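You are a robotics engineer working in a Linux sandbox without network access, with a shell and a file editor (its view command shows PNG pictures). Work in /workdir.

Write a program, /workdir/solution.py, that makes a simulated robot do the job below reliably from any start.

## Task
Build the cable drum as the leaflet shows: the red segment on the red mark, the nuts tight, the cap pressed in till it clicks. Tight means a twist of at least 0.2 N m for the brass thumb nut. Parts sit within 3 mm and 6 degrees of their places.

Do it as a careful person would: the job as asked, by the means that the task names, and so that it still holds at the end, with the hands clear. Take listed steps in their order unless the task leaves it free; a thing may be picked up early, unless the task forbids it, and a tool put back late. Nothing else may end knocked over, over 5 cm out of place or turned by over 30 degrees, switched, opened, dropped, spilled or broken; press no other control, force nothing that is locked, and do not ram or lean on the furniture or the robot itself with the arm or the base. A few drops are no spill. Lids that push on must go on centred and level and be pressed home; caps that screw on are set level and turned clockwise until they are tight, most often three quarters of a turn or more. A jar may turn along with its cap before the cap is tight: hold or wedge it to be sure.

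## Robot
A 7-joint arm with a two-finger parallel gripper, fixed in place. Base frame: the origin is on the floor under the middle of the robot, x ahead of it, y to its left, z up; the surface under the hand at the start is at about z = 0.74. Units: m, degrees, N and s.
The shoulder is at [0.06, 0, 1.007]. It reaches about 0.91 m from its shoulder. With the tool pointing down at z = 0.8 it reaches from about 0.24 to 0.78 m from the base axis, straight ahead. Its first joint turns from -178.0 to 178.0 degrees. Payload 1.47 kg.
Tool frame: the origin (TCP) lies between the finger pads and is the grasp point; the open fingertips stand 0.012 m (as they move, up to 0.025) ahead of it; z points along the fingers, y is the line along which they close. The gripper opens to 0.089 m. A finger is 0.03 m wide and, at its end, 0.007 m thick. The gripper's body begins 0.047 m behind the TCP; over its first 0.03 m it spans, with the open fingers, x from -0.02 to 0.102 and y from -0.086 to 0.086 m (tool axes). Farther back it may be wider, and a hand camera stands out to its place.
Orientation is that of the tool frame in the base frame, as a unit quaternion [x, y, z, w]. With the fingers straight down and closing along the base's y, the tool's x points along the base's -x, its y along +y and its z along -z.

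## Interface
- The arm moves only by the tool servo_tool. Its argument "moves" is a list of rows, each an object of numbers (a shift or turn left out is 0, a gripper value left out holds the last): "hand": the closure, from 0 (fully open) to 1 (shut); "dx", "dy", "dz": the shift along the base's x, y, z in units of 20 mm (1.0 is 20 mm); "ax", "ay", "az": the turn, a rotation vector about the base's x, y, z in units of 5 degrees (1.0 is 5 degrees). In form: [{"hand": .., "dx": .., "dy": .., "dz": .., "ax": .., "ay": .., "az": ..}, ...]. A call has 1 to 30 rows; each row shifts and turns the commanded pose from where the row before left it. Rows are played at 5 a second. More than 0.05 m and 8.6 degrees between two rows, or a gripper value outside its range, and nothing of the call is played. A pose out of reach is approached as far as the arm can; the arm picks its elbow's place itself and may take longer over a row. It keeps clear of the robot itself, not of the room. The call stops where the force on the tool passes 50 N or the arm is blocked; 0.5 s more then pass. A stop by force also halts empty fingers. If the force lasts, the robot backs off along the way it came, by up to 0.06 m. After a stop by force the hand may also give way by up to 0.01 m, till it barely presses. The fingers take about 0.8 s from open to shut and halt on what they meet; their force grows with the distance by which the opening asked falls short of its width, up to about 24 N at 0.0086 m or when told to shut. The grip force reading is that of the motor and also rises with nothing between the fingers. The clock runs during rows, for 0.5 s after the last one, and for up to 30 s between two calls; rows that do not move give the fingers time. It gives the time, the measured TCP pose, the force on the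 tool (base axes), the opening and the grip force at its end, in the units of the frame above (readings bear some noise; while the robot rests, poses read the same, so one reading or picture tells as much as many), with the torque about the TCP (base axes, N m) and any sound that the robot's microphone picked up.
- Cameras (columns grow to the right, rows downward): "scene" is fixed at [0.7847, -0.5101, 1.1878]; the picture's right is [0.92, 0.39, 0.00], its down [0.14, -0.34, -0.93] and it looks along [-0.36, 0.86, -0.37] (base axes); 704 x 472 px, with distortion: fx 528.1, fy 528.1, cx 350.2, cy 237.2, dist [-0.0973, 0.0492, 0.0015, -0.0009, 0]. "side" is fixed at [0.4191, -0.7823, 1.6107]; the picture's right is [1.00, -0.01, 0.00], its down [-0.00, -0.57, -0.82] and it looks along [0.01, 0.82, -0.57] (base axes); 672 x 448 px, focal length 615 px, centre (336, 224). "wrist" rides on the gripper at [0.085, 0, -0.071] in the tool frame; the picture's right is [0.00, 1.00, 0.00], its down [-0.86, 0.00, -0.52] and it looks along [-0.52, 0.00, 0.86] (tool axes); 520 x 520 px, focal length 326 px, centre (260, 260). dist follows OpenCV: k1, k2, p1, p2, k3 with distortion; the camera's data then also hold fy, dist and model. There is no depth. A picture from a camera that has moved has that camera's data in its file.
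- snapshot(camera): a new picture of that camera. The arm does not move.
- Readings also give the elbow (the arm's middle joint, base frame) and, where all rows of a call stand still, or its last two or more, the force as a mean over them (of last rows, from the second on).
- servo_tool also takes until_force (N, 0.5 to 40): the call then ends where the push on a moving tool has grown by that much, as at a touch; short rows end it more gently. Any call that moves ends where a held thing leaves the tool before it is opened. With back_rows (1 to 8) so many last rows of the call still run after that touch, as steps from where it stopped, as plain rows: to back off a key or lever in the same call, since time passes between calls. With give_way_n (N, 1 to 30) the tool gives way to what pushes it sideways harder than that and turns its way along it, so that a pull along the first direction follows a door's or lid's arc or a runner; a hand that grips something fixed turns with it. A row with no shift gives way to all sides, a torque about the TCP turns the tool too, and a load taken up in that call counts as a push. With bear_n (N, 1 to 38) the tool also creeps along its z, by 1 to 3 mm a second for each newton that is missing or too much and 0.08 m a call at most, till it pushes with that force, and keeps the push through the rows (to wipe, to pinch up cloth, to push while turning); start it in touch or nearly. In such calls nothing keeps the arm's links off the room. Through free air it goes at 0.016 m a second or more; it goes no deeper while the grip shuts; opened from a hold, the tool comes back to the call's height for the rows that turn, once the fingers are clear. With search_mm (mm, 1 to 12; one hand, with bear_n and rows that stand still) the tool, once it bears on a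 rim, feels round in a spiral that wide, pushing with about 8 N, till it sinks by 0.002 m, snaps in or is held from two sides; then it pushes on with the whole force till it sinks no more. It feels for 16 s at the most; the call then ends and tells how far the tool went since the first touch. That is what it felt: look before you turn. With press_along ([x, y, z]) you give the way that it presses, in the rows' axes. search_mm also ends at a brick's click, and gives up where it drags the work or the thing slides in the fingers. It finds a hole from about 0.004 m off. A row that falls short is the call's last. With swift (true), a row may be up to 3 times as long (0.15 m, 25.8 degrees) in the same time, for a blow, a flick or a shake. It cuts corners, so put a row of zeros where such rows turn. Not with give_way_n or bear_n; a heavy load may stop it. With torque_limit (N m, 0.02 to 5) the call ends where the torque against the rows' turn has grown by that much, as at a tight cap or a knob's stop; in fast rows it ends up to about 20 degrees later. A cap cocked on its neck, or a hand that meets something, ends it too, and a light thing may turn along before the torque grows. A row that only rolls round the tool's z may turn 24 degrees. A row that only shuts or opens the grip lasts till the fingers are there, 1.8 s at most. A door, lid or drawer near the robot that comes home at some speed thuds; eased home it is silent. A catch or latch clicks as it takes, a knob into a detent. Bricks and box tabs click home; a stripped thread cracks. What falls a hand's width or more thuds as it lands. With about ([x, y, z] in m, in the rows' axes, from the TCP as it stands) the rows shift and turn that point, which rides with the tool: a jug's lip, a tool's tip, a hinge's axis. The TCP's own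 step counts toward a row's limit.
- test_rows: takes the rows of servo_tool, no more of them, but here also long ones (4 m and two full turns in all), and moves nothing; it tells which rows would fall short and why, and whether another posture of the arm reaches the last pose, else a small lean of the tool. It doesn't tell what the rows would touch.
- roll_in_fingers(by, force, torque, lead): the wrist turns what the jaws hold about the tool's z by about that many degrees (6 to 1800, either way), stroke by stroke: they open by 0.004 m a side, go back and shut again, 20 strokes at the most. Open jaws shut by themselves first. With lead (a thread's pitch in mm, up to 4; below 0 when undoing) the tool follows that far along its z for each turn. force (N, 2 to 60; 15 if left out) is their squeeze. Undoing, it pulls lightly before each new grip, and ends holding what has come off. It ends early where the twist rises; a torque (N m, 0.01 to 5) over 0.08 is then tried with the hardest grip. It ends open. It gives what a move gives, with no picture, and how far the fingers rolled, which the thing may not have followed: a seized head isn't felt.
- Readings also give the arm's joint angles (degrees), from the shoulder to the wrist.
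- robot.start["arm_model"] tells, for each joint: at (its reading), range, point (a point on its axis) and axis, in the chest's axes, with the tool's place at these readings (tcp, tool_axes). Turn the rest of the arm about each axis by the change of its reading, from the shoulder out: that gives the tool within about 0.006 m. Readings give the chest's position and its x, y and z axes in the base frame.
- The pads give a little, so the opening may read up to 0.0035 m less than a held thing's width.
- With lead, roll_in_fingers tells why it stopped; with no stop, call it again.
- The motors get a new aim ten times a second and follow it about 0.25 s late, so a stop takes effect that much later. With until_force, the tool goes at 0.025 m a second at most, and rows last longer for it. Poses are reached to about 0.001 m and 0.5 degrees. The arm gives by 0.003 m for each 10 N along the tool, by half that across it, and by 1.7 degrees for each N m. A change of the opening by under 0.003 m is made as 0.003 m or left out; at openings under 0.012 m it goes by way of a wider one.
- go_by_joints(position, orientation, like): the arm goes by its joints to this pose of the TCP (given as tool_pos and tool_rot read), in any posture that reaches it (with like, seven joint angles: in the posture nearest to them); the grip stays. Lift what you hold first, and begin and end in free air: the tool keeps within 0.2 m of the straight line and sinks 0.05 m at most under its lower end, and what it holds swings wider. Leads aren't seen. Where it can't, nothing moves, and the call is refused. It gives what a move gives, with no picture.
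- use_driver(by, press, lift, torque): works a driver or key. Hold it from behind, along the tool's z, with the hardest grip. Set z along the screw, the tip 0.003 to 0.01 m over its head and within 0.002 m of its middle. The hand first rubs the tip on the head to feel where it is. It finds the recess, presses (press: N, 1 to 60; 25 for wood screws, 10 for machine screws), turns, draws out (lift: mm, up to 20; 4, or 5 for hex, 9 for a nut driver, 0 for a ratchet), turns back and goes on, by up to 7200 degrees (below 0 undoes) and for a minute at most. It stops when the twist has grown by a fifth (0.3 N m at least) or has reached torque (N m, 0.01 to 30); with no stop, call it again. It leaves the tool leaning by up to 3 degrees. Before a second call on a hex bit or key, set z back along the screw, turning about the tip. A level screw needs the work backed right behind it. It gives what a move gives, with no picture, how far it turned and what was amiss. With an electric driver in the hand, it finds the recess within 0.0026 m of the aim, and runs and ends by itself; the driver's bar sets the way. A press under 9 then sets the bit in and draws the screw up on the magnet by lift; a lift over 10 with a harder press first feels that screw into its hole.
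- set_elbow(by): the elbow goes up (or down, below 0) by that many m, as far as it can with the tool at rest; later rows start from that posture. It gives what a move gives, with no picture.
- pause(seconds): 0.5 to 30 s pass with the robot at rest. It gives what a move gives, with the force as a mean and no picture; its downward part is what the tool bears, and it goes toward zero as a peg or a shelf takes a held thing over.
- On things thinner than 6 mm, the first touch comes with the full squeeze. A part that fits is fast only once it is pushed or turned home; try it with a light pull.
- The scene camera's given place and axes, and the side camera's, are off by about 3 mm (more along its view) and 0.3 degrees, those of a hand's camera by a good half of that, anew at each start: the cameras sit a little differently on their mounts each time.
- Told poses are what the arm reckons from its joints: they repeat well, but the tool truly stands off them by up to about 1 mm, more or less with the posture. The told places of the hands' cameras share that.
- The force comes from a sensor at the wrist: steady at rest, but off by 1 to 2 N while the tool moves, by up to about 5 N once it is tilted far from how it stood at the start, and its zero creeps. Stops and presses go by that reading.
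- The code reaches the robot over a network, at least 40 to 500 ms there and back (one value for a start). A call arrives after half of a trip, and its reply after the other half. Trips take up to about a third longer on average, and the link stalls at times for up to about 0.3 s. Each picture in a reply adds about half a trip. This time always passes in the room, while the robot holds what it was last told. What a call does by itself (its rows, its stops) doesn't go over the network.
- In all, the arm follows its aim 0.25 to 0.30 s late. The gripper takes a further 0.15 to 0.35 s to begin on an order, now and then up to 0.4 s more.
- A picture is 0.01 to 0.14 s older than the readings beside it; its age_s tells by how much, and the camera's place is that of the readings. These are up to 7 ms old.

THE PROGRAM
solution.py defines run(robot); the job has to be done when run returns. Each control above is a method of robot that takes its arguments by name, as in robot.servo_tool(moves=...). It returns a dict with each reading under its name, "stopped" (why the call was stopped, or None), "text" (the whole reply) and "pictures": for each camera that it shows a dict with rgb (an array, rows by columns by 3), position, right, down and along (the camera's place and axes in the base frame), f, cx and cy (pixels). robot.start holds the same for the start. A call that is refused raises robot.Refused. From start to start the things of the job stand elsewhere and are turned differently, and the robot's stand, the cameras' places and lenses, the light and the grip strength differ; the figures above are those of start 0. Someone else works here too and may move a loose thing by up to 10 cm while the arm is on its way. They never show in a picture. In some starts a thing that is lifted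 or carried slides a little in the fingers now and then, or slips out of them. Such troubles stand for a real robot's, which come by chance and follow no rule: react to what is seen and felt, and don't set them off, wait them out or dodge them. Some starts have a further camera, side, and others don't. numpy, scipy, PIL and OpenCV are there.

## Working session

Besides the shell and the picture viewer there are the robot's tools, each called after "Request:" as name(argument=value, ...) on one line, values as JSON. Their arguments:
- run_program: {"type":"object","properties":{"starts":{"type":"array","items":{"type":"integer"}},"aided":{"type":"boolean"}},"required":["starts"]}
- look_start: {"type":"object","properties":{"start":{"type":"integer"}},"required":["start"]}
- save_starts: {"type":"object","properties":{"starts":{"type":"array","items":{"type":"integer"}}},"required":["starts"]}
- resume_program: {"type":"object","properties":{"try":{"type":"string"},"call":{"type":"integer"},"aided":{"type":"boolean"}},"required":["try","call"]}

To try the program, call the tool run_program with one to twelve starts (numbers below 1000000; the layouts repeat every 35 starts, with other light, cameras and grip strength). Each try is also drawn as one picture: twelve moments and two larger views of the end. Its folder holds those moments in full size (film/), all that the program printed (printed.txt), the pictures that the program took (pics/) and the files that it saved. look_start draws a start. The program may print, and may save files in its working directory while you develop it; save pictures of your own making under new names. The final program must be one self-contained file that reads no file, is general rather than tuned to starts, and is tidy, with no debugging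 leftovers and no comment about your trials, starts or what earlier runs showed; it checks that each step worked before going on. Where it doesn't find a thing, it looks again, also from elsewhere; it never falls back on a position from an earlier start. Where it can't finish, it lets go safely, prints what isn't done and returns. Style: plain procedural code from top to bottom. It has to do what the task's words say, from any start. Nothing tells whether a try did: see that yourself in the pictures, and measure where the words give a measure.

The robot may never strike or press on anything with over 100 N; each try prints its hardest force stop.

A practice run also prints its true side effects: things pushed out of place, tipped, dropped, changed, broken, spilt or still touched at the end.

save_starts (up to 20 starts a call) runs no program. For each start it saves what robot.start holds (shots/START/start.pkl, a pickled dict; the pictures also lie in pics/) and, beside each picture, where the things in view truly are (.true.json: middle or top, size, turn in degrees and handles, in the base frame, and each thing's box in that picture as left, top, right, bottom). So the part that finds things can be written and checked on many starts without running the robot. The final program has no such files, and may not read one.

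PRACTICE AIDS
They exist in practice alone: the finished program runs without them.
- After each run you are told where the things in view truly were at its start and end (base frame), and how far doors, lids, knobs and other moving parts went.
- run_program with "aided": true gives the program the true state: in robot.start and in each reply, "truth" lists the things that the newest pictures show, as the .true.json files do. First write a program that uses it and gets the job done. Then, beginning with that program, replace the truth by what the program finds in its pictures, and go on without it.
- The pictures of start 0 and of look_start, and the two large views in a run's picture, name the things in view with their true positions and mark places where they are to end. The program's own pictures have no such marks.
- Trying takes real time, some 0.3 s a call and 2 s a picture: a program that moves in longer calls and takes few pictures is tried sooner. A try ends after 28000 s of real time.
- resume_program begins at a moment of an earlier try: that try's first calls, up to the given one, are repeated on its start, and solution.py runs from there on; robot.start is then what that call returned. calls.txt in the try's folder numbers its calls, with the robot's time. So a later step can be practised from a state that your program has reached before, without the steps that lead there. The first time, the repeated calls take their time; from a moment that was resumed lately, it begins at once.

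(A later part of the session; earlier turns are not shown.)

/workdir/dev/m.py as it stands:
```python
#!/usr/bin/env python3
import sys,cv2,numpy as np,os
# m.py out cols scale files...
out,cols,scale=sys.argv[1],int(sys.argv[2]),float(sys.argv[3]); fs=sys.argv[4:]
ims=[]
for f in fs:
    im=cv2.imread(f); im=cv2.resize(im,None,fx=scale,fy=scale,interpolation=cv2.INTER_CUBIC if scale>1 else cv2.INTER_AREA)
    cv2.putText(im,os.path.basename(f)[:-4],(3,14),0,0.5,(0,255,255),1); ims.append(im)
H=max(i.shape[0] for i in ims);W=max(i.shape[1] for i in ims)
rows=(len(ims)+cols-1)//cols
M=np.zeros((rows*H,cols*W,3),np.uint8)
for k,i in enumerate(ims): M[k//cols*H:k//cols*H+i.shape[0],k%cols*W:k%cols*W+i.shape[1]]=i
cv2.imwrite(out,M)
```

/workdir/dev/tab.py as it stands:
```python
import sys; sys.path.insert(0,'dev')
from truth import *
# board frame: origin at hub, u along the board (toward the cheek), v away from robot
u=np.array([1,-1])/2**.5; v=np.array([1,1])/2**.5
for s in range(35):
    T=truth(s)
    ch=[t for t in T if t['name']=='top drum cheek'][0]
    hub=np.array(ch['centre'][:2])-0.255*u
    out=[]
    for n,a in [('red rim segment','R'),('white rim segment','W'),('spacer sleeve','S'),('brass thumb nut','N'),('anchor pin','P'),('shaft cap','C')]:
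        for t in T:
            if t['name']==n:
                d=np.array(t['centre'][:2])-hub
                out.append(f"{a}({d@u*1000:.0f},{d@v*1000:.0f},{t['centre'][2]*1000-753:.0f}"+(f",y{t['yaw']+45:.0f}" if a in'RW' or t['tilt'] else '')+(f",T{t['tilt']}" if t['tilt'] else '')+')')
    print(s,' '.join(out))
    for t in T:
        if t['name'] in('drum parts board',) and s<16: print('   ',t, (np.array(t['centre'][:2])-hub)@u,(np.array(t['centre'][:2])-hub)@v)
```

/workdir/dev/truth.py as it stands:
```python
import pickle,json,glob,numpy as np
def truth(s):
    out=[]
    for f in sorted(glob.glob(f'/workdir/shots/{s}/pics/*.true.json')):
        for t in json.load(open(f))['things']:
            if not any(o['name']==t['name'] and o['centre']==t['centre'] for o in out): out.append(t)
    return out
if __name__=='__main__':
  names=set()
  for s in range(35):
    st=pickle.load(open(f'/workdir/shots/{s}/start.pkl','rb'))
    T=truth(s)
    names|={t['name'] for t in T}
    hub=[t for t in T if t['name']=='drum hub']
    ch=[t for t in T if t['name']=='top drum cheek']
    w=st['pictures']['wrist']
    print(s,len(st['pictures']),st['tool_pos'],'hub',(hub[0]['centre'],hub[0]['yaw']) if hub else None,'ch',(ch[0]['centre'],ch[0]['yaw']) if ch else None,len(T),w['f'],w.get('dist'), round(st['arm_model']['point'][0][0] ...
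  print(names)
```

View /workdir/view/a.png

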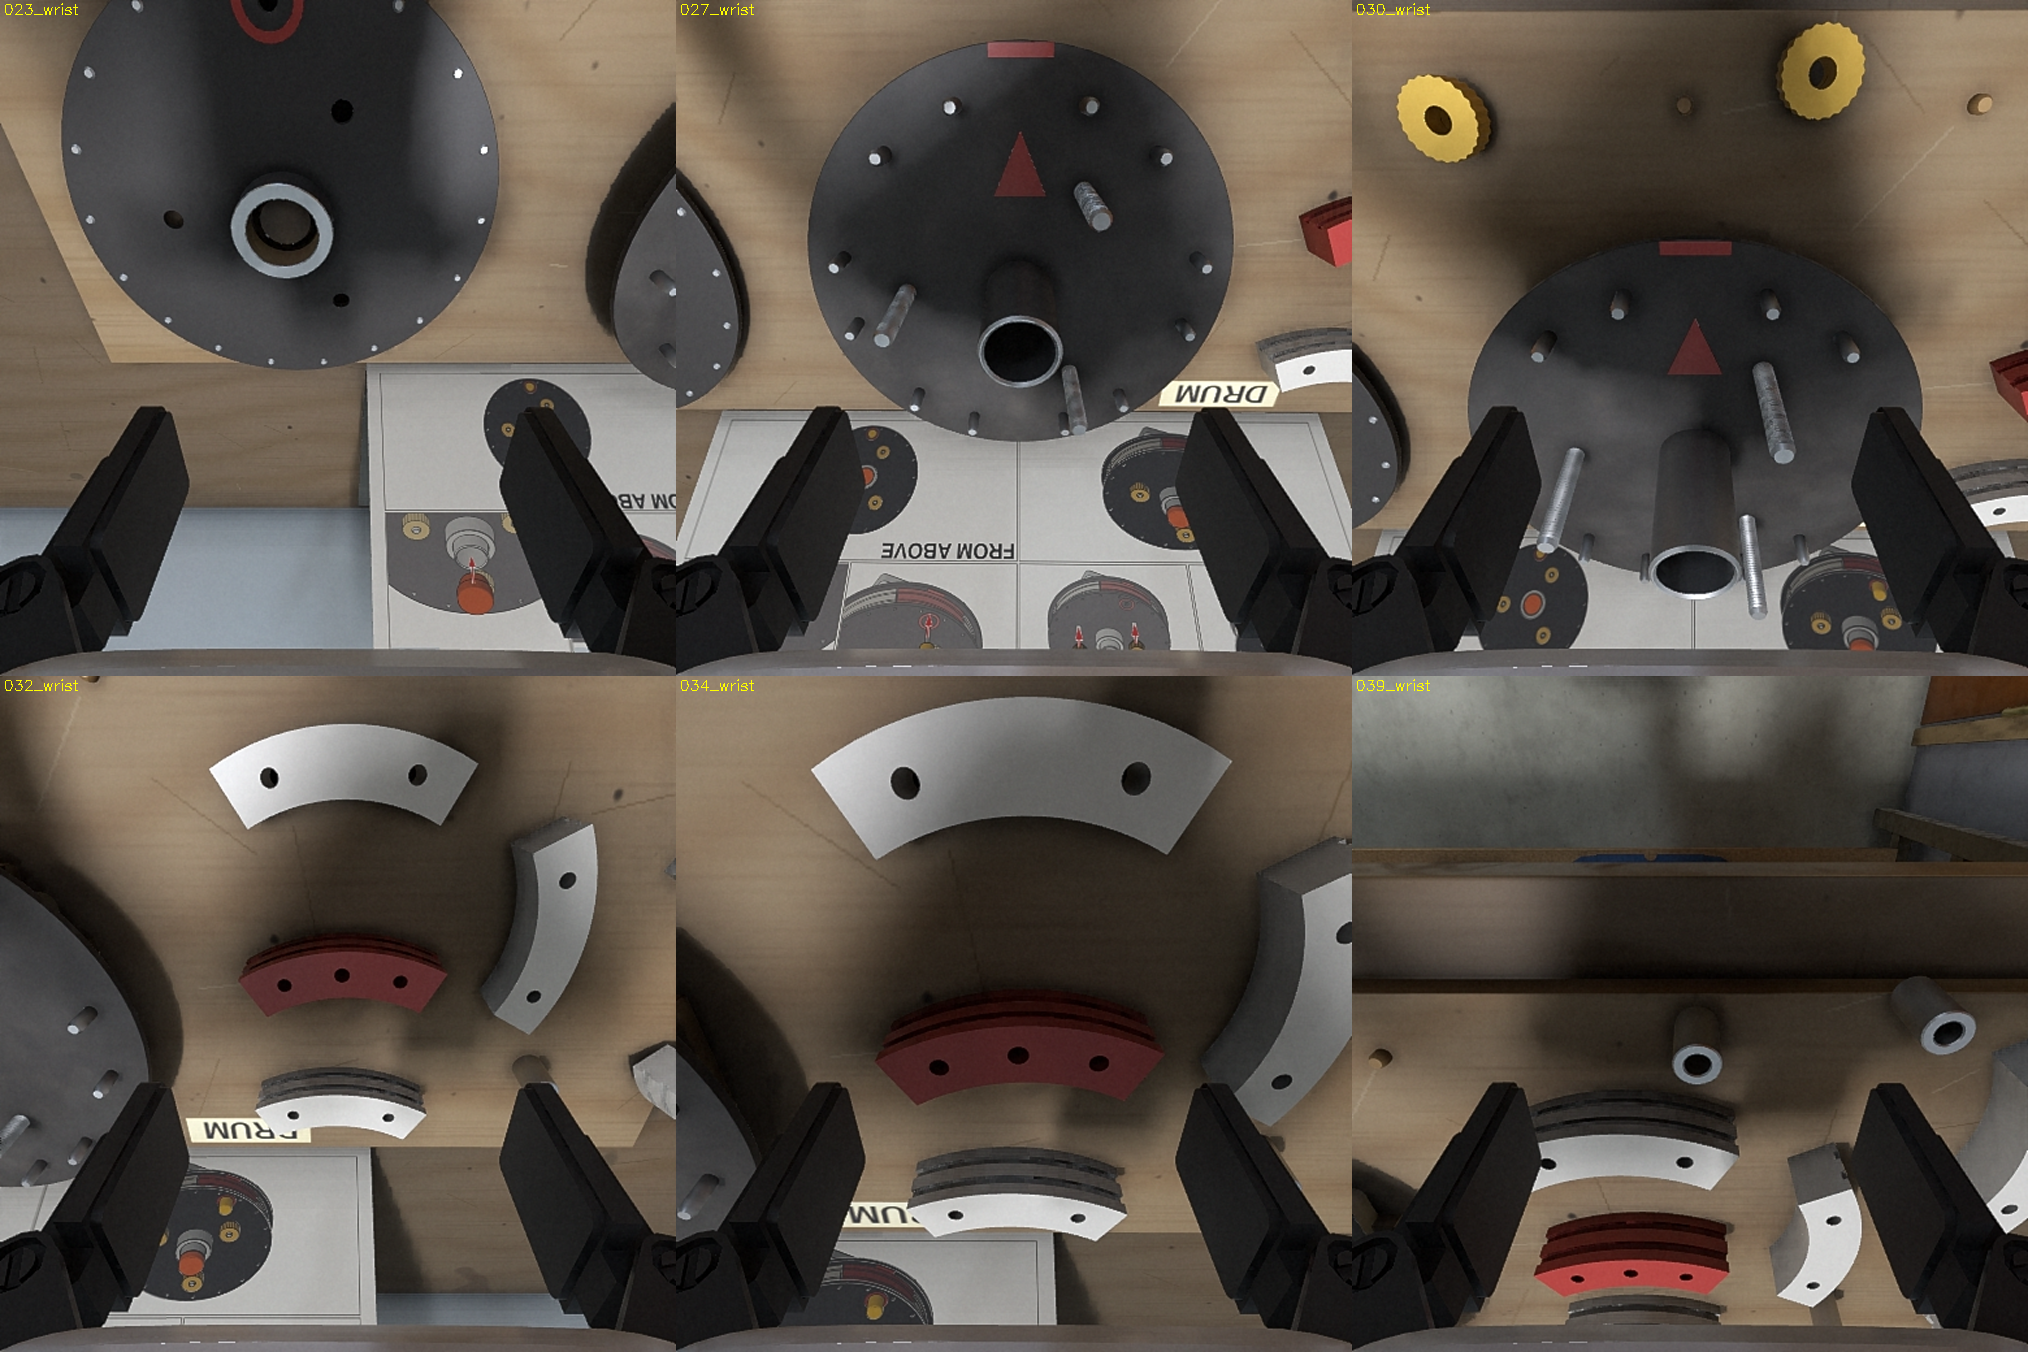

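View /workdir/view/b.png

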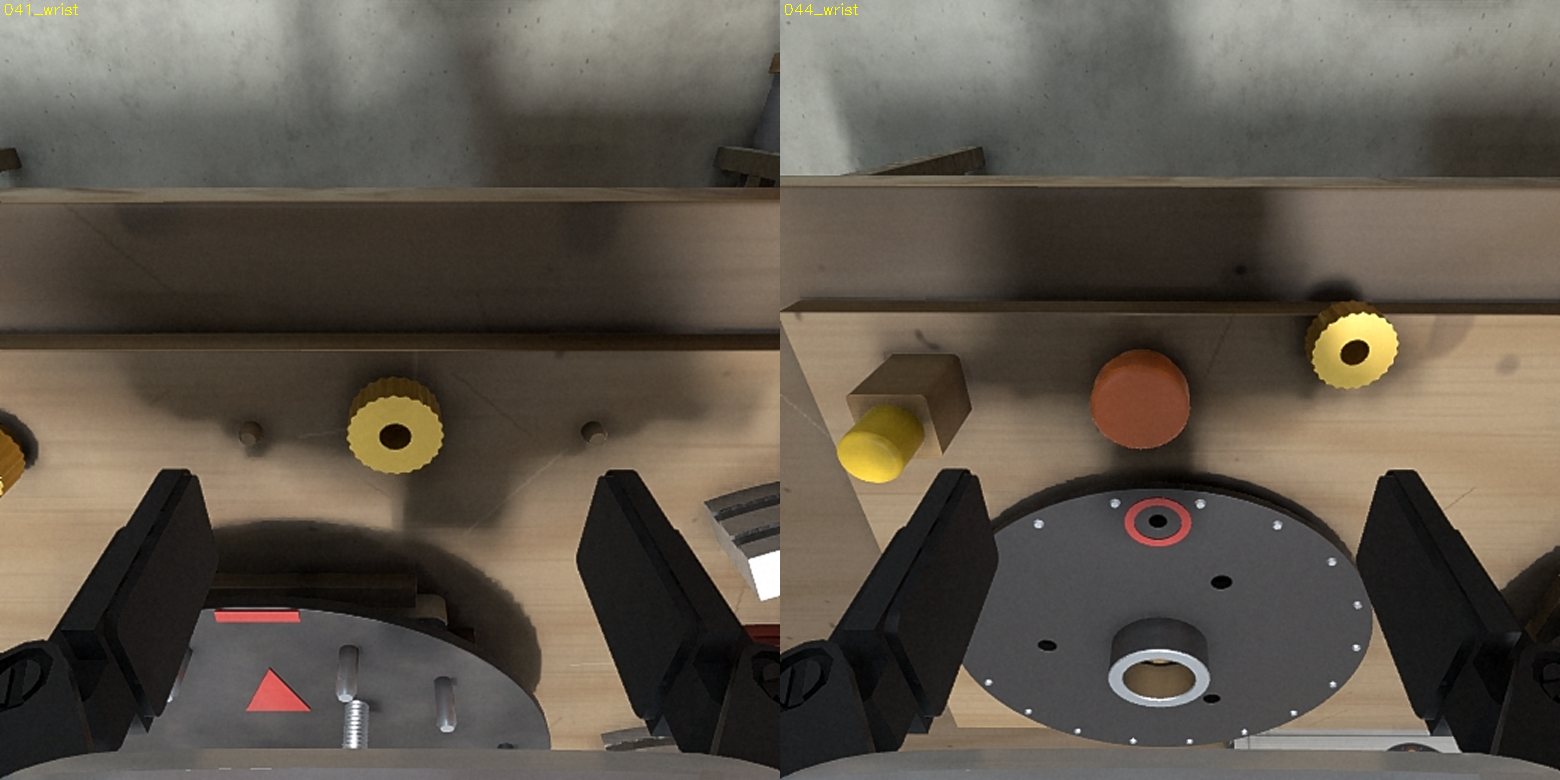

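```bash
cd /workdir; mkdir -p src
python3 - <<'E'
import pickle,numpy as np
from scipy.spatial.transform import Rotation as Rot
np.set_printoptions(precision=4,suppress=True)
for s in (0,7):
  st=pickle.load(open(f'/workdir/shots/{s}/start.pkl','rb'))
  m=st['arm_model']
  T=np.eye(4)
  for i in range(7):
    p=np.array(m['point'][i]);a=np.array(m['axis'][i]);a/=np.linalg.norm(a)
    print(i,T[:3,:3]@p+T[:3,3],T[:3,:3]@a)
    R=Rot.from_rotvec(a*np.radians(-m['at'][i])).as_matrix()
    A=np.eye(4);A[:3,:3]=R;A[:3,3]=p-R@p
    T=T@A
  print(T[:3,:3]@m['tcp']+T[:3,3],T[:3,:3]@np.array(m['tool_axes']).T)
for s in range(0,35,5):
  st=pickle.load(open(f'/workdir/shots/{s}/start.pkl','rb'))
  w=st['pictures']['wrist']; R=Rot.from_quat(st['tool_rot']).as_matrix()
  print(st['joint angles'],R.T@(w['position']-st['tool_pos']),R.T@w['right'],R.T@w['along'])
E
```

```text
0 [0.06 0.   0.  ] [0. 0. 1.]
1 [0.06 0.   0.  ] [-0.  1.  0.]
2 [ 0.06  -0.     0.293] [0. 0. 1.]
3 [0.1125 0.     0.293 ] [-0.0001  1.      0.    ]
4 [0.0351 0.     0.6355] [0.0001 0.     1.    ]
5 [0.0351 0.     0.6355] [-0.  1.  0.]
6 [-0.0409 -0.0001  0.7326] [ 0.     -0.0001  1.    ]
[-0.0409 -0.0001  0.8824] [[-1.     -0.      0.    ]
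 [ 0.     -1.     -0.0001]
 [ 0.     -0.0002  1.    ]]
0 [0.06 0.   0.  ] [0. 0. 1.]
1 [0.06 0.   0.  ] [-0.0001  1.      0.    ]
2 [0.06  0.    0.293] [ 0. -0.  1.]
3 [ 0.1125 -0.      0.293 ] [ 0.  1. -0.]
4 [0.035  0.     0.6355] [0. 0. 1.]
5 [0.035  0.     0.6355] [ 0.      1.     -0.0001]
6 [-0.0411 -0.      0.7326] [0. 0. 1.]
[-0.0412 -0.      0.8824] [[-1.     -0.0001  0.    ]
 [ 0.0001 -1.      0.    ]
 [ 0.      0.      1.    ]]
[53.1, -13.9, -17.4, 115.3, -4.2, 78.0, -143.0] [ 0.0853  0.0011 -0.0713] [0.0004 1.     0.0009] [-0.5179 -0.0006  0.8554]
[49.4, 3.0, 0.6, 94.5, 0.0, 82.5, -130.0] [ 0.0852  0.0011 -0.0713] [-0.0006  1.      0.    ] [-0.5166 -0.0003  0.8562]
[72.5, -40.8, -34.2, 119.7, -21.5, 95.3, -136.8] [ 0.0855  0.0014 -0.0708] [-0.0008  1.     -0.0001] [-0.5163 -0.0004  0.8564]
[53.4, -34.5, -17.7, 138.6, -10.3, 74.8, -138.5] [ 0.0854  0.0011 -0.0714] [ 0.001   1.     -0.0002] [-0.5176  0.0006  0.8556]
[47.8, 1.5, 2.2, 104.8, -0.1, 73.7, -129.9] [ 0.0858  0.0011 -0.0711] [-0.0015  1.     -0.0008] [-0.5174 -0.0001  0.8557]
[70.6, -25.3, -37.3, 118.5, -15.1, 82.4, -141.9] [ 0.0853  0.001  -0.0711] [-0.0011  1.      0.0003] [-0.5159 -0.0008  0.8567]
[64.6, -28.3, -0.2, 134.6, -0.2, 73.6, -115.5] [ 0.0852  0.0009 -0.0713] [ 0.0001  1.     -0.0001] [-0.5158  0.0001  0.8567]
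```

```bash
cd /workdir; cat > dev/x_base.py <<'E'
import numpy as np, pickle, time
from scipy.spatial.transform import Rotation as Rot
np.set_printoptions(precision=4,suppress=True,linewidth=200)
S={}
U=np.array([1,-1,0])/2**.5; V=np.array([1,1,0])/2**.5; Z=np.array([0,0,1.])
def call(name,**k):
    r=getattr(S['robot'],name)(**k)
    if 'tool_pos' in r: S['r']=r
    return r
def pose():
    r=S['r']; return np.array(r['tool_pos']),Rot.from_quat(r['tool_rot'])
def brief(r):
    return f"t{r['t']} p{r['tool_pos']} F{r['wrist_force']} T{r['torque']} op{r['opening']} g{r['grasp_force']} q{r['joint angles']} stop={r['stopped']} {r.get('sound','')}"
def go(p,R=None,hand=None,step=.03,ang=7,show=True,**kw):
    p0,R0=pose()
    if R is None: R=R0
    d=np.array(p)-p0; w=(R*R0.inv()).as_rotvec(degrees=True)
    n=int(max(1,np.ceil(np.linalg.norm(d)/step),np.ceil(np.linalg.norm(w)/ang)))
    row=dict(dx=d[0]/n/.02,dy=d[1]/n/.02,dz=d[2]/n/.02,ax=w[0]/n/5,ay=w[1]/n/5,az=w[2]/n/5)
    if hand is not None: row['hand']=hand
    r=call('servo_tool',moves=[row]*n,**kw)
    p1,R1=pose()
    if show: print('go err',np.round((p1-p)*1e3,1),np.round((R1*R.inv()).as_rotvec(degrees=True),2),brief(r))
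    return r
def ori(x,z):
    z=np.array(z)/np.linalg.norm(z); x=np.array(x)-z*(x@z); x/=np.linalg.norm(x)
    return Rot.from_matrix(np.c_[x,np.cross(z,x),z])
def down(yaw,tilt=0):
    "yaw: direction of tool x in degrees; tilt>0 camera up"
    return Rot.from_euler('z',yaw,degrees=True)*Rot.from_euler('y',-tilt,degrees=True)*Rot.from_euler('x',180,degrees=True)
SH=[]
def snap(cam='wrist',tag=''):
    r=S['robot'].snapshot(camera=cam); SH.append(dict(tag=tag,r={k:v for k,v in S['r'].items() if k!='pictures'},pic=r['pictures'][cam],truth=r.get('truth')))
    pickle.dump(SH,open('shots.pkl','wb'))
    return r
def jump(p,R,like):
    try:
        r=call('go_by_joints',position=list(map(float,p)),orientation=list(map(float,R.as_quat())),like=like)
        p1,R1=pose()
        print('jump err',np.round((p1-p)*1e3,1),np.round((R1*R.inv()).as_rotvec(degrees=True),2),brief(r))
        return r
    except S['robot'].Refused as e: print('refused',e)
E
cat dev/x_base.py > solution.py; cat >> solution.py <<'E'
def run(robot):
    S['robot']=robot; S['r']=robot.start
    hub=np.array([0.507,0.316,0.753])
    r=jump(hub-0.06*V+0.25*Z,down(45,20),[30,0,0,90,0,60,0]); print(r['text'])
    for i in range(3): print(brief(call('servo_tool',moves=[{}])))
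    for i in range(4): print(brief(call('servo_tool',moves=[{'dx':.01}])))
    for i in range(3): print(brief(call('servo_tool',moves=[{'dz':-.05}])))
    for h in (.2,.4,.6,.7,.8,.9,1,.5,0):
        print(h,brief(call('servo_tool',moves=[{'hand':h}])))
        if h in (.6,.8,1): snap(tag=f'hand{h}')
    print(robot.test_rows(moves=[{'dx':5},{'dx':5},{'dx':5},{'dx':5}]))
    print(robot.test_rows(moves=[{'az':18},{'az':18},{'az':10}]))
    def look(t,yaw,tilt,dist,tag):
        R=down(yaw,tilt); M=R.as_matrix()
        cam=t-dist*(M@np.array([-.517,0,.856])+M@np.array([.856,0,.517])*.15)
        go(cam-M@np.array([.0853,.0011,-.0712]),R); snap(tag=tag)
    h=hub+.04*Z
    for y,t,d in [(45,25,.24),(90,10,.22),(135,0,.2),(170,-10,.2),(90,40,.2),(0,10,.22),(-45,0,.2),(-80,20,.2),(0,45,.22)]: look(h,y,t,d,'hub')
    c=hub+.255*U+.02*Z
    for y,t,d in [(0,35,.22),(-60,30,.2),(80,30,.2),(130,0,.2)]: look(c,y,t,d,'cheek')
    go(hub+.2*U-.15*V+.15*Z,down(100,0))
    c=hub+.26*U-.14*V+.01*Z
    for y,t,d in [(45,25,.14),(100,0,.15),(170,-20,.16)]: look(c,y,t,d,'cap')
    go(hub-.1*U-.15*V+.2*Z,down(100,0))
    c=hub-.19*U-.025*V+.01*Z
    for y,t,d in [(45,25,.16),(130,0,.16),(170,-20,.17),(60,-20,.17)]: look(c,y,t,d,'seg')
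    go(hub-.1*U-.15*V+.25*Z,down(45,0))
    jump([.66,-.27,1.12],down(20,0),[-20,20,0,60,0,90,0]); snap('scene','grip')
    call('servo_tool',moves=[{'hand':.75}]); snap('scene','grip')
    go([.66,-.27,1.12],down(-68,0)); snap('scene','grip')
E
```

```text
(no output)
```

Request:
run_program(starts=[0])

```text
start 0: the program ran to its end; ended at 93 s after 74 calls; force stops 0; side effects: none; picture: runs/004_start0/film.png
truly, at the start (base frame, m): red rim segment middle [0.355, 0.433, 0.765], turned -43.0 degrees; white rim segment middle [0.28, 0.48, 0.765], turned -136.0 degrees; white rim segment middle [0.411, 0.489, 0.765], turned -47.0 degrees; white rim segment middle [0.269, 0.628, 0.763], turned 100.0 degrees; white rim segment middle [0.298, 0.376, 0.765], turned -44.0 degrees; white rim segment middle [0.188, 0.488, 0.765], turned -136.0 degrees; top drum cheek middle [0.687, 0.136, 0.771], turned -45.0 degrees; spacer sleeve middle [0.182, 0.409, 0.766], turned 127.0 degrees; spacer sleeve middle [0.244, 0.364, 0.766], turned 123.0 degrees; spacer sleeve middle [0.325, 0.551, 0.766], turned -119.0 degrees; anchor pin middle [0.646, -0.019, 0.776], turned -45.0 degrees; brass thumb nut middle [0.375, 0.24, 0.761], turned -72.0 degrees; brass thumb nut middle [0.472, 0.161, 0.761], turned 71.0 degrees; brass thumb nut middle [0.532, 0.066, 0.761], turned 120.0 degrees; shaft cap middle [0.592, 0.033, 0.763], turned -45.0 degrees; drum hub middle [0.507, 0.316, 0.798], turned -45.0 degrees
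truly, at the end (base frame, m): red rim segment middle [0.355, 0.433, 0.765], turned -43.0 degrees; white rim segment middle [0.28, 0.48, 0.765], turned -136.0 degrees; white rim segment middle [0.411, 0.489, 0.765], turned -47.0 degrees; white rim segment middle [0.269, 0.628, 0.763], turned 100.0 degrees; white rim segment middle [0.298, 0.376, 0.765], turned -44.0 degrees; white rim segment middle [0.188, 0.488, 0.765], turned -136.0 degrees; top drum cheek middle [0.687, 0.136, 0.771], turned -45.0 degrees; spacer sleeve middle [0.182, 0.409, 0.766], turned 127.0 degrees; spacer sleeve middle [0.244, 0.364, 0.766], turned 123.0 degrees; spacer sleeve middle [0.325, 0.551, 0.766], turned -119.0 degrees; anchor pin middle [0.646, -0.019, 0.776], turned -45.0 degrees; brass thumb nut middle [0.375, 0.24, 0.761], turned -72.0 degrees; brass thumb nut middle [0.472, 0.161, 0.761], turned 71.0 degrees; brass thumb nut middle [0.532, 0.066, 0.761], turned 120.0 degrees; shaft cap middle [0.592, 0.033, 0.763], turned -45.0 degrees
2.4] stop=None 
go err [-0.6 -1.5  0.3] [-0.03  0.01 -0.08] t55.5 p[0.6745, 0.071, 0.8695] F[-0.3, 0.2, 0.0] T[-0.06, -0.03, -0.03] op0.0887 g0.1 q[-48.0, 50.0, 59.9, 95.1, -15.6, 50.0, -72.2] stop=None 
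go err [-0.1  0.7  0.2] [ 0.26  0.01 -0.05] t58.1 p[0.6912, 0.1299, 0.8887] F[0.0, -0.1, 0.0] T[0.02, -0.02, -0.01] op0.0887 g0.1 q[-20.5, 50.3, 52.1, 73.2, -38.9, 74.4, -98.8] stop=None 
go err [-0.5  0.8 -0.5] [-0.59  0.19 -0.02] t60.2 p[0.5419, 0.0693, 0.9025] F[0.1, 0.1, 0.2] T[-0.02, 0.02, 0.0] op0.0887 g0.1 q[-54.3, 17.9, 67.0, 118.2, -20.4, 56.6, -76.8] stop=None 
go err [ 0.5 -0.2 -0.4] [-0.05 -0.15  0.01] t62.6 p[0.554, -0.0038, 0.8035] F[-0.1, 0.4, 0.5] T[-0.09, 0.01, -0.02] op0.0887 g0.0 q[-64.8, 26.5, 57.5, 137.6, -5.0, 13.2, -53.3] stop=None 
go err [ 0.4 -0.7  0.1] [ 0.16  0.01 -0.02] t65.3 p[0.5959, 0.0057, 0.8319] F[-0.1, 0.3, 0.1] T[-0.05, -0.02, -0.01] op0.0887 g0.0 q[-43.6, 32.1, 49.4, 110.1, -30.6, 52.0, -78.9] stop=None 
go err [-0.1  1.1 -0.1] [-0.01  0.11  0.21] t68.2 p[0.5866, 0.034, 0.8443] F[-0.1, -0.1, 0.5] T[0.01, 0.02, 0.01] op0.0887 g0.1 q[-55.7, 24.4, 60.3, 128.0, -55.0, 29.5, -125.0] stop=None 
go err [0.2 0.3 0.5] [-0.25  0.06 -0.02] t71.7 p[0.3304, 0.2809, 0.9535] F[0.2, 0.1, 0.0] T[-0.01, 0.02, -0.01] op0.0887 g0.1 q[-86.3, 20.0, 136.2, 133.5, -15.6, 62.3, -40.8] stop=None 
go err [-0.2  0.7  0. ] [-0.12 -0.15 -0.26] t74.1 p[0.3158, 0.396, 0.8241] F[0.2, 0.1, 0.5] T[-0.04, 0.05, 0.01] op0.0887 g0.1 q[-83.8, -7.7, 140.0, 147.8, -17.9, 1.9, 30.5] stop=None 
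go err [ 0.3 -1.6 -1.1] [-0.1   0.05  0.46] t77.4 p[0.3693, 0.4127, 0.8401] F[-0.1, -0.4, 0.0] T[0.04, -0.01, -0.01] op0.0887 g0.1 q[-99.6, -20.4, 151.0, 115.8, 13.2, 47.1, -86.5] stop=None 
go err [0.5 0.3 0.1] [ 0.08  0.22 -0.25] t79.5 p[0.3436, 0.4339, 0.8519] F[0.2, -0.1, 0.3] T[0.01, 0.05, 0.0] op0.0887 g0.1 q[-85.0, -17.3, 146.3, 121.9, -15.1, 38.7, -95.4] stop=None 
go err [0.1 0.4 0.7] [-0.31  0.14 -0.4 ] t83.5 p[0.36, 0.4439, 0.8525] F[0.0, -0.3, 0.2] T[0.06, -0.02, -0.01] op0.0887 g0.1 q[-94.5, -43.0, 139.3, 83.2, 22.5, 83.9, -18.0] stop=None 
go err [-0.  -0.4 -0.1] [ 0.24 -0.27  0.54] t85.8 p[0.3302, 0.2802, 1.0029] F[0.0, -0.3, -0.1] T[0.02, 0.01, 0.0] op0.0887 g0.1 q[-81.5, 25.4, 134.9, 127.8, -18.8, 71.2, 16.9] stop=None 
refused it found no way there; nothing moved
go err [-23.3  39.1  -8.6] [ 0.1  -0.06  7.74] t92.7 p[0.6367, -0.2309, 1.1114] F[-0.3, -0.4, 0.5] T[0.05, -0.04, -0.01] op0.0225 g0.1 q[-32.6, 49.3, 47.0, 24.5, -36.8, 112.1, 46.9] stop=None
```

```bash
cd /workdir; head -c 7500 runs/004_start0/printed.txt | cut -c1-900; P=runs/004_start0/pics; ls $P | grep png | tr '\n' ' '
```

```text
jump err [ 0.5  0.2 -0.2] [ 0.06  0.1  -0.23] t3.2 p[0.4651, 0.2738, 1.0028] F[-0.1, -0.3, 0.3] T[0.01, 0.0, 0.02] op0.0887 g0.0 q[24.8, -10.9, 7.5, 129.1, 8.5, 42.5, -17.7] stop=None 
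t: 3.2
tool_pos: [0.4651, 0.2738, 1.0028]
tool_rot: [0.911, 0.375, 0.16, -0.067]
wrist_force: [-0.1, -0.3, 0.3]
torque: [0.01, 0.0, 0.02]
opening: 0.0887
grasp_force: 0.0
joint angles: [24.8, -10.9, 7.5, 129.1, 8.5, 42.5, -17.7]
elbow: [0.053, 0.005, 1.305]
chest position: [0.0002, -0.0, 1.0071]
chest axes: [[1.0, 0.0, 0.0], [0.0, 1.0, 0.0], [0.0, 0.0, 1.0]]
t4.1 p[0.465, 0.2739, 1.003] F[-0.4, -0.1, 0.1] T[-0.01, -0.04, 0.0] op0.0887 g0.0 q[24.8, -10.9, 7.5, 129.1, 8.5, 42.4, -17.8] stop=None 
t4.9 p[0.465, 0.2739, 1.003] F[-0.4, 0.1, 0.1] T[-0.03, -0.04, -0.01] op0.0887 g0.1 q[24.8, -10.9, 7.5, 129.1, 8.5, 42.5, -17.8] stop=None 
t5.7 p[0.465, 0.2739, 1.003] F[-0.2, -0.1, 0.3] T[-0.01, -0.01, 0.0] op0.0887 g0.1 q[24.8, -10.9, 7.5, 129.1, 8.5, 42.5, -17.8] stop=None 
t6.5 p[0.465, 0.2739, 1.003] F[-0.4, -0.1, 0.1] T[-0.01, -0.05, -0.01] op0.0887 g0.1 q[24.8, -10.9, 7.5, 129.1, 8.5, 42.5, -17.8] stop=None 
t7.4 p[0.465, 0.2739, 1.003] F[-0.3, 0.0, 0.2] T[-0.03, -0.04, 0.0] op0.0887 g0.1 q[24.8, -10.9, 7.5, 129.1, 8.5, 42.5, -17.8] stop=None 
t8.2 p[0.465, 0.2739, 1.003] F[-0.4, -0.2, 0.2] T[0.01, -0.05, 0.0] op0.0887 g0.0 q[24.8, -10.9, 7.5, 129.1, 8.5, 42.5, -17.8] stop=None 
t9.0 p[0.465, 0.2739, 1.003] F[-0.5, 0.1, 0.3] T[-0.04, -0.06, -0.01] op0.0887 g0.0 q[24.8, -10.9, 7.5, 129.1, 8.5, 42.5, -17.8] stop=None 
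t9.8 p[0.4649, 0.2738, 1.0019] F[-0.1, 0.0, 0.4] T[-0.03, 0.01, 0.0] op0.0887 g0.0 q[24.8, -10.8, 7.5, 129.2, 8.5, 42.3, -17.9] stop=None 
t10.7 p[0.4647, 0.2741, 1.0008] F[-0.2, 0.5, 0.4] T[-0.09, 0.0, -0.01] op0.0887 g0.0 q[24.8, -10.8, 7.5, 129.4, 8.5, 42.1, -17.9] stop=None 
t11.5 p[0.4648, 0.2738, 0.9998] F[-0.2, 0.2, 0.1] T[-0.04, -0.01, -0.01] op0.0887 g0.1 q[24.8, -10.7, 7.5, 129.5, 8.5, 41.9, -17.9] stop=None 
0.2 t12.7 p[0.4648, 0.2738, 0.9997] F[0.2, 0.0, 0.3] T[-0.03, 0.05, 0.01] op0.0707 g0.0 q[24.8, -10.7, 7.5, 129.5, 8.5, 41.9, -17.9] stop=None 
0.4 t13.9 p[0.4648, 0.2738, 0.9997] F[0.1, 0.1, 0.2] T[-0.04, 0.03, 0.0] op0.0527 g0.1 q[24.8, -10.7, 7.5, 129.5, 8.5, 41.9, -17.9] stop=None 
0.6 t15.1 p[0.4648, 0.2738, 0.9997] F[0.0, 0.2, 0.2] T[-0.05, 0.01, -0.01] op0.036 g0.1 q[24.8, -10.7, 7.5, 129.5, 8.5, 41.9, -17.9] stop=None 
0.7 t16.4 p[0.4648, 0.2738, 0.9997] F[0.0, 0.0, 0.1] T[-0.02, 0.01, 0.0] op0.0267 g0.1 q[24.8, -10.7, 7.5, 129.5, 8.5, 41.9, -17.9] stop=None 
0.8 t17.7 p[0.4648, 0.2738, 0.9997] F[0.2, 0.1, 0.3] T[-0.03, 0.05, 0.01] op0.018 g0.1 q[24.8, -10.7, 7.5, 129.5, 8.5, 41.9, -17.9] stop=None 
0.9 t19.0 p[0.4648, 0.2738, 0.9997] F[-0.1, 0.0, 0.5] T[-0.02, 0.02, 0.0] op0.0095 g0.1 q[24.8, -10.7, 7.5, 129.5, 8.5, 41.9, -17.9] stop=None 
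1 t20.4 p[0.4648, 0.2738, 0.9997] F[0.1, 0.1, 0.2] T[-0.03, 0.03, 0.0] op0.0 g19.3 q[24.8, -10.7, 7.5, 129.5, 8.5, 41.9, -17.9] stop=None 
0.5 t22.1 p[0.4648, 0.2738, 0.9997] F[0.1, 0.0, 0.5] T[-0.04, 0.05, 0.01] op0.0445 g0.1 q[24.8, -10.7, 7.5, 129.5, 8.5, 41.9, -17.9] stop=None 
0 t23.8 p[0.4648, 0.2738, 0.9997] F[0.0, -0.1, 0.4] T[-0.02, 0.02, 0.0] op0.0887 g0.0 q[24.8, -10.7, 7.5, 129.5, 8.5, 41.9, -17.9] stop=None 
{'stopped': None, 'text': 'would fall short: row 4 (row 4: the arm is stretched; short by 0.091 m and 0.0 degrees; no clear posture reaches the last pose from here)', 'would fall short': 'row 4 (row 4: the arm is stretched; short by 0.091 m and 0.0 degrees; no clear posture reaches the last pose from here)', 'pictures': {}}
{'stopped': None, 'text': 'would fall short: row 3 (row 3: joint 7 at its end (1 is at the shoulder); short by 0.001 m and 17.0 degrees; another posture of the arm reaches the last pose)', 'would fall short': 'row 3 (row 3: joint 7 at its end (1 is at the shoulder); short by 0.001 m and 17.0 degrees; another posture of the arm reaches the last pose)', 'pictures': {}}
go err [ 0.7 -0.6  0.5] [-0.02 -0.28  0.15] t25.1 p[0.4663, 0.2756, 0.9354] F[0.0, 0.2, 0.8] T[-0.09, 0.04, 0.0] op0.0887 g0.0 q[26.4, -7.2, 7.2, 139.8, 14.2, 23.1, -23.3] stop=None 
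go err [1.  0.3 0. ] [-0.18  0.24  0.1 ] t27.2 p[0.5069, 0.2932, 0.9252] F[-0.1, 0.0, 0.2] T[-0.02, 0.0, 0.0] op0.0887 g0.1 q[25.5, 11.2, 5.0, 111.7, 9.6, 52.7, -65.3] stop=None 
go err [-1.   0.4 -0.5] [-0.    0.   -0.18] t29.3 p[0.5106, 0.3103, 0.908] F[-0.6, 0.1, 0.8] T[-0.02, -0.09, 0.0] op0.0887 g0.1 q[26.0, 18.0, 9.6, 104.1, -3.5, 58.1, -97.8] stop=None 
go err [ 0.3 -0.5 -0.2] [0.2 0.2 0. ] t31.2 p[0.4947, 0.3166, 0.9079] F[-0.2, 0.3, 0.0] T[-0.05, -0.04, -0.02] op0.0887 g0.0 q[25.8, 12.3, 13.4, 114.1, -13.5, 48.2, -122.7] stop=None 
go err [ 0.7 -0.8  0.6] [-0.13 -0.24  0.17] t34.7 p[0.5066, 0.2351, 0.8772] F[-0.3, 0.4, 0.2] T[-0.08, -0.02, -0.03] op0.0887 g0.1 q[4.8, 10.1, 10.9, 127.3, 55.4, 45.9, -116.1] stop=None 
go err [-0.4  1.1  0. ] [-0.18  0.02 -0.59] t38.2 p[0.4835, 0.3182, 0.9252] F[-0.2, 0.3, -0.1] T[-0.05, -0.03, -0.01] op0.0887 g0.1 q[26.9, 8.8, 12.7, 115.8, -11.3, 48.5, 46.8] stop=None 
go err [-0.   0.5 -0.8] [-0.09 -0.21  0.08] t40.5 p[0.5024, 0.3226, 0.9077] F[-0.3, 0.0, 0.0] T[-0.02, -0.04, -0.01] op0.0887 g0.0 q[28.5, 17.9, 8.6, 104.2, -3.3, 58.0, 83.3] stop=None 
go err [ 0.8 -0.4  0.5] [ 0.31 -0.09  0.07] t42.5 p[0.5008, 0.3617, 0.8995] F[-0.2, 0.2, 0.1] T[-0.02, -0.05, 0.0] op0.0887 g0.1 q[44.8, 31.8, 1.2, 84.1, -17.0, 76.5, 131.6] stop=None 
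go err [-1.4  0.5 -0.8] [-0.09 -0.28  0.21] t45.6 p[0.4109, 0.3176, 0.8872] F[-0.1, 0.1, 0.0] T[-0.02, 0.0, -0.01] op0.0887 g0.0 q[49.2, -1.7, 2.0, 142.2, -79.3, 34.2, 118.2] stop=None 
go err [ 0.5 -0.2 -1.1] [ 0.14  0.31 -0.07] t48.1 p[0.611, 0.1366, 0.8819] F[-0.1, -0.2, -0.4] T[-0.01, -0.03, 0.02] op0.0887 g0.2 q[19.3, 11.9, -8.9, 130.1, -47.8, 5.9, 57.6] stop=None 
go err [0.1 0.3 0.1] [-0.34  0.1   0.16] t50.7 p[0.6562, 0.1922, 0.8693] F[-0.7, -0.2, 0.0] T[0.03, -0.11, 0.05] op0.0887 g0.0 q[35.5, 35.4, -10.7, 88.7, -28.7, 58.1, 102.4] stop=None 
go err [-0.6 -1.5  0.3] [-0.03  0.01 -0.08] t55.5 p[0.6745, 0.071, 0.8695] F[-0.3, 0.2, 0.0] T[-0.06, -0.03, -0.03] op0.0887 g0.1 q[-48.0, 50.0, 59.9, 95.1, -15.6, 50.0, -72.2] stop=None 
go err [-0.1  0.7  0.2] [ 0.26  0.01 -0.05] t58.1 p[0.6912, 0.1299, 0.8887] F[0.0, -0.1, 0.0] T[0.02, -0.02, -0.01] op0.0887 g0.1 q[-20.5, 50.3, 52.1, 73.2, -38.9, 74.4, -98.8] stop=None 
go err [-0.5  0.8 -0.5] [-0.59  0.19 -0.02] t60.2 p[0.5419, 0.0693, 0.9025] F[0.1, 0.1, 0.2] T[-0.02, 0.02, 0.0] op0.0887 g0.1 q[-54.3, 17.9, 67.0, 118.2, -20.4, 56.6, -76.8] stop=None 
go err [ 0.5 -0.2 -0.4] [-0.05 -0.15  0.01] t62.6 p[0.554, -0.0038, 0.8035] F[-0.1, 0.4, 0.5] T[-0.09, 0.01, -0.02] op0.0887 g0.0 q[-64.8, 26.5, 57.5, 137.6, -5.0, 13.2, -53.3] stop=None 
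go err [ 0.4 -0.7  0.1] [ 0.16  0.01 -0.02] t65.3 p[0.5959, 0.0057, 0.8319] F[-0.1, 0.3, 0.1] T[-0.05, -0.02, -0.01] op0.0887 g0.0 q[-43.6, 32.1, 49.4, 110.1, -30.6, 52.0, -78.9] stop=None 
go err [-0.1  1.1 -0.1] [-0.01  0.11  0.21] t68.2 p[0.5866, 0.034, 0.8443] F[-0.1, -0.1, 0.5] T[0.01, 0.02, 0.01] op0.0887 g0.1 q[-55.7, 24.4, 60.3, 128.0, -55.0, 29.5, -125.0] stop=None 
go err [0.2 0.3 0.5] [-0.25  0.06 -0.02] t71.7 p[0.3304, 0.2809, 0.9535] F[0.2, 0.1, 0.0] T[-0.01, 0.02, -0.01] op0.0887 g0.1 q[-86.3, 20.0, 136.2, 133.5, -15.6, 62.3, -40.8] stop=None 
go err [-0.2  0.7  0. ] [-0.12 -0.15 -0.26] t74.1 p[0.3158, 0.396, 0.8241] F[0.2, 0.1, 0.5] T[-0.04, 0.05, 0.01] op0.0887 g0.1 q[-83.8, -7.7, 140.0, 147.8, -17.9, 1.9, 30.5] stop=None 
go err [ 0.3 -1.6 -1.1] [-0.1   0.05  0.
000_scene.png 000_side.png 000_wrist.png 017_wrist.png 021_wrist.png 024_wrist.png 031_wrist.png 033_wrist.png 036_wrist.png 038_wrist.png 041_wrist.png 043_wrist.png 046_wrist.png 048_wrist.png 051_wrist.png 053_wrist.png 056_wrist.png 058_wrist.png 061_wrist.png 064_wrist.png 067_wrist.png 069_wrist.png 073_wrist.png 076_wrist.png 078_wrist.png 081_wrist.png 084_scene.png 086_scene.png 089_scene.png 
```

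```bash
cd /workdir; P=runs/004_start0/pics; dev/m.py view/a.png 4 1 $P/0{21,31,33,38,41,46,51,53,64,69,76,81}_wrist.png;  python3 - <<'E'
import cv2,numpy as np
a=cv2.imread('/workdir/runs/004_start0/pics/089_scene.png')
cv2.imwrite('/workdir/view/b.png',a)
E
```

```text
(no output)
```

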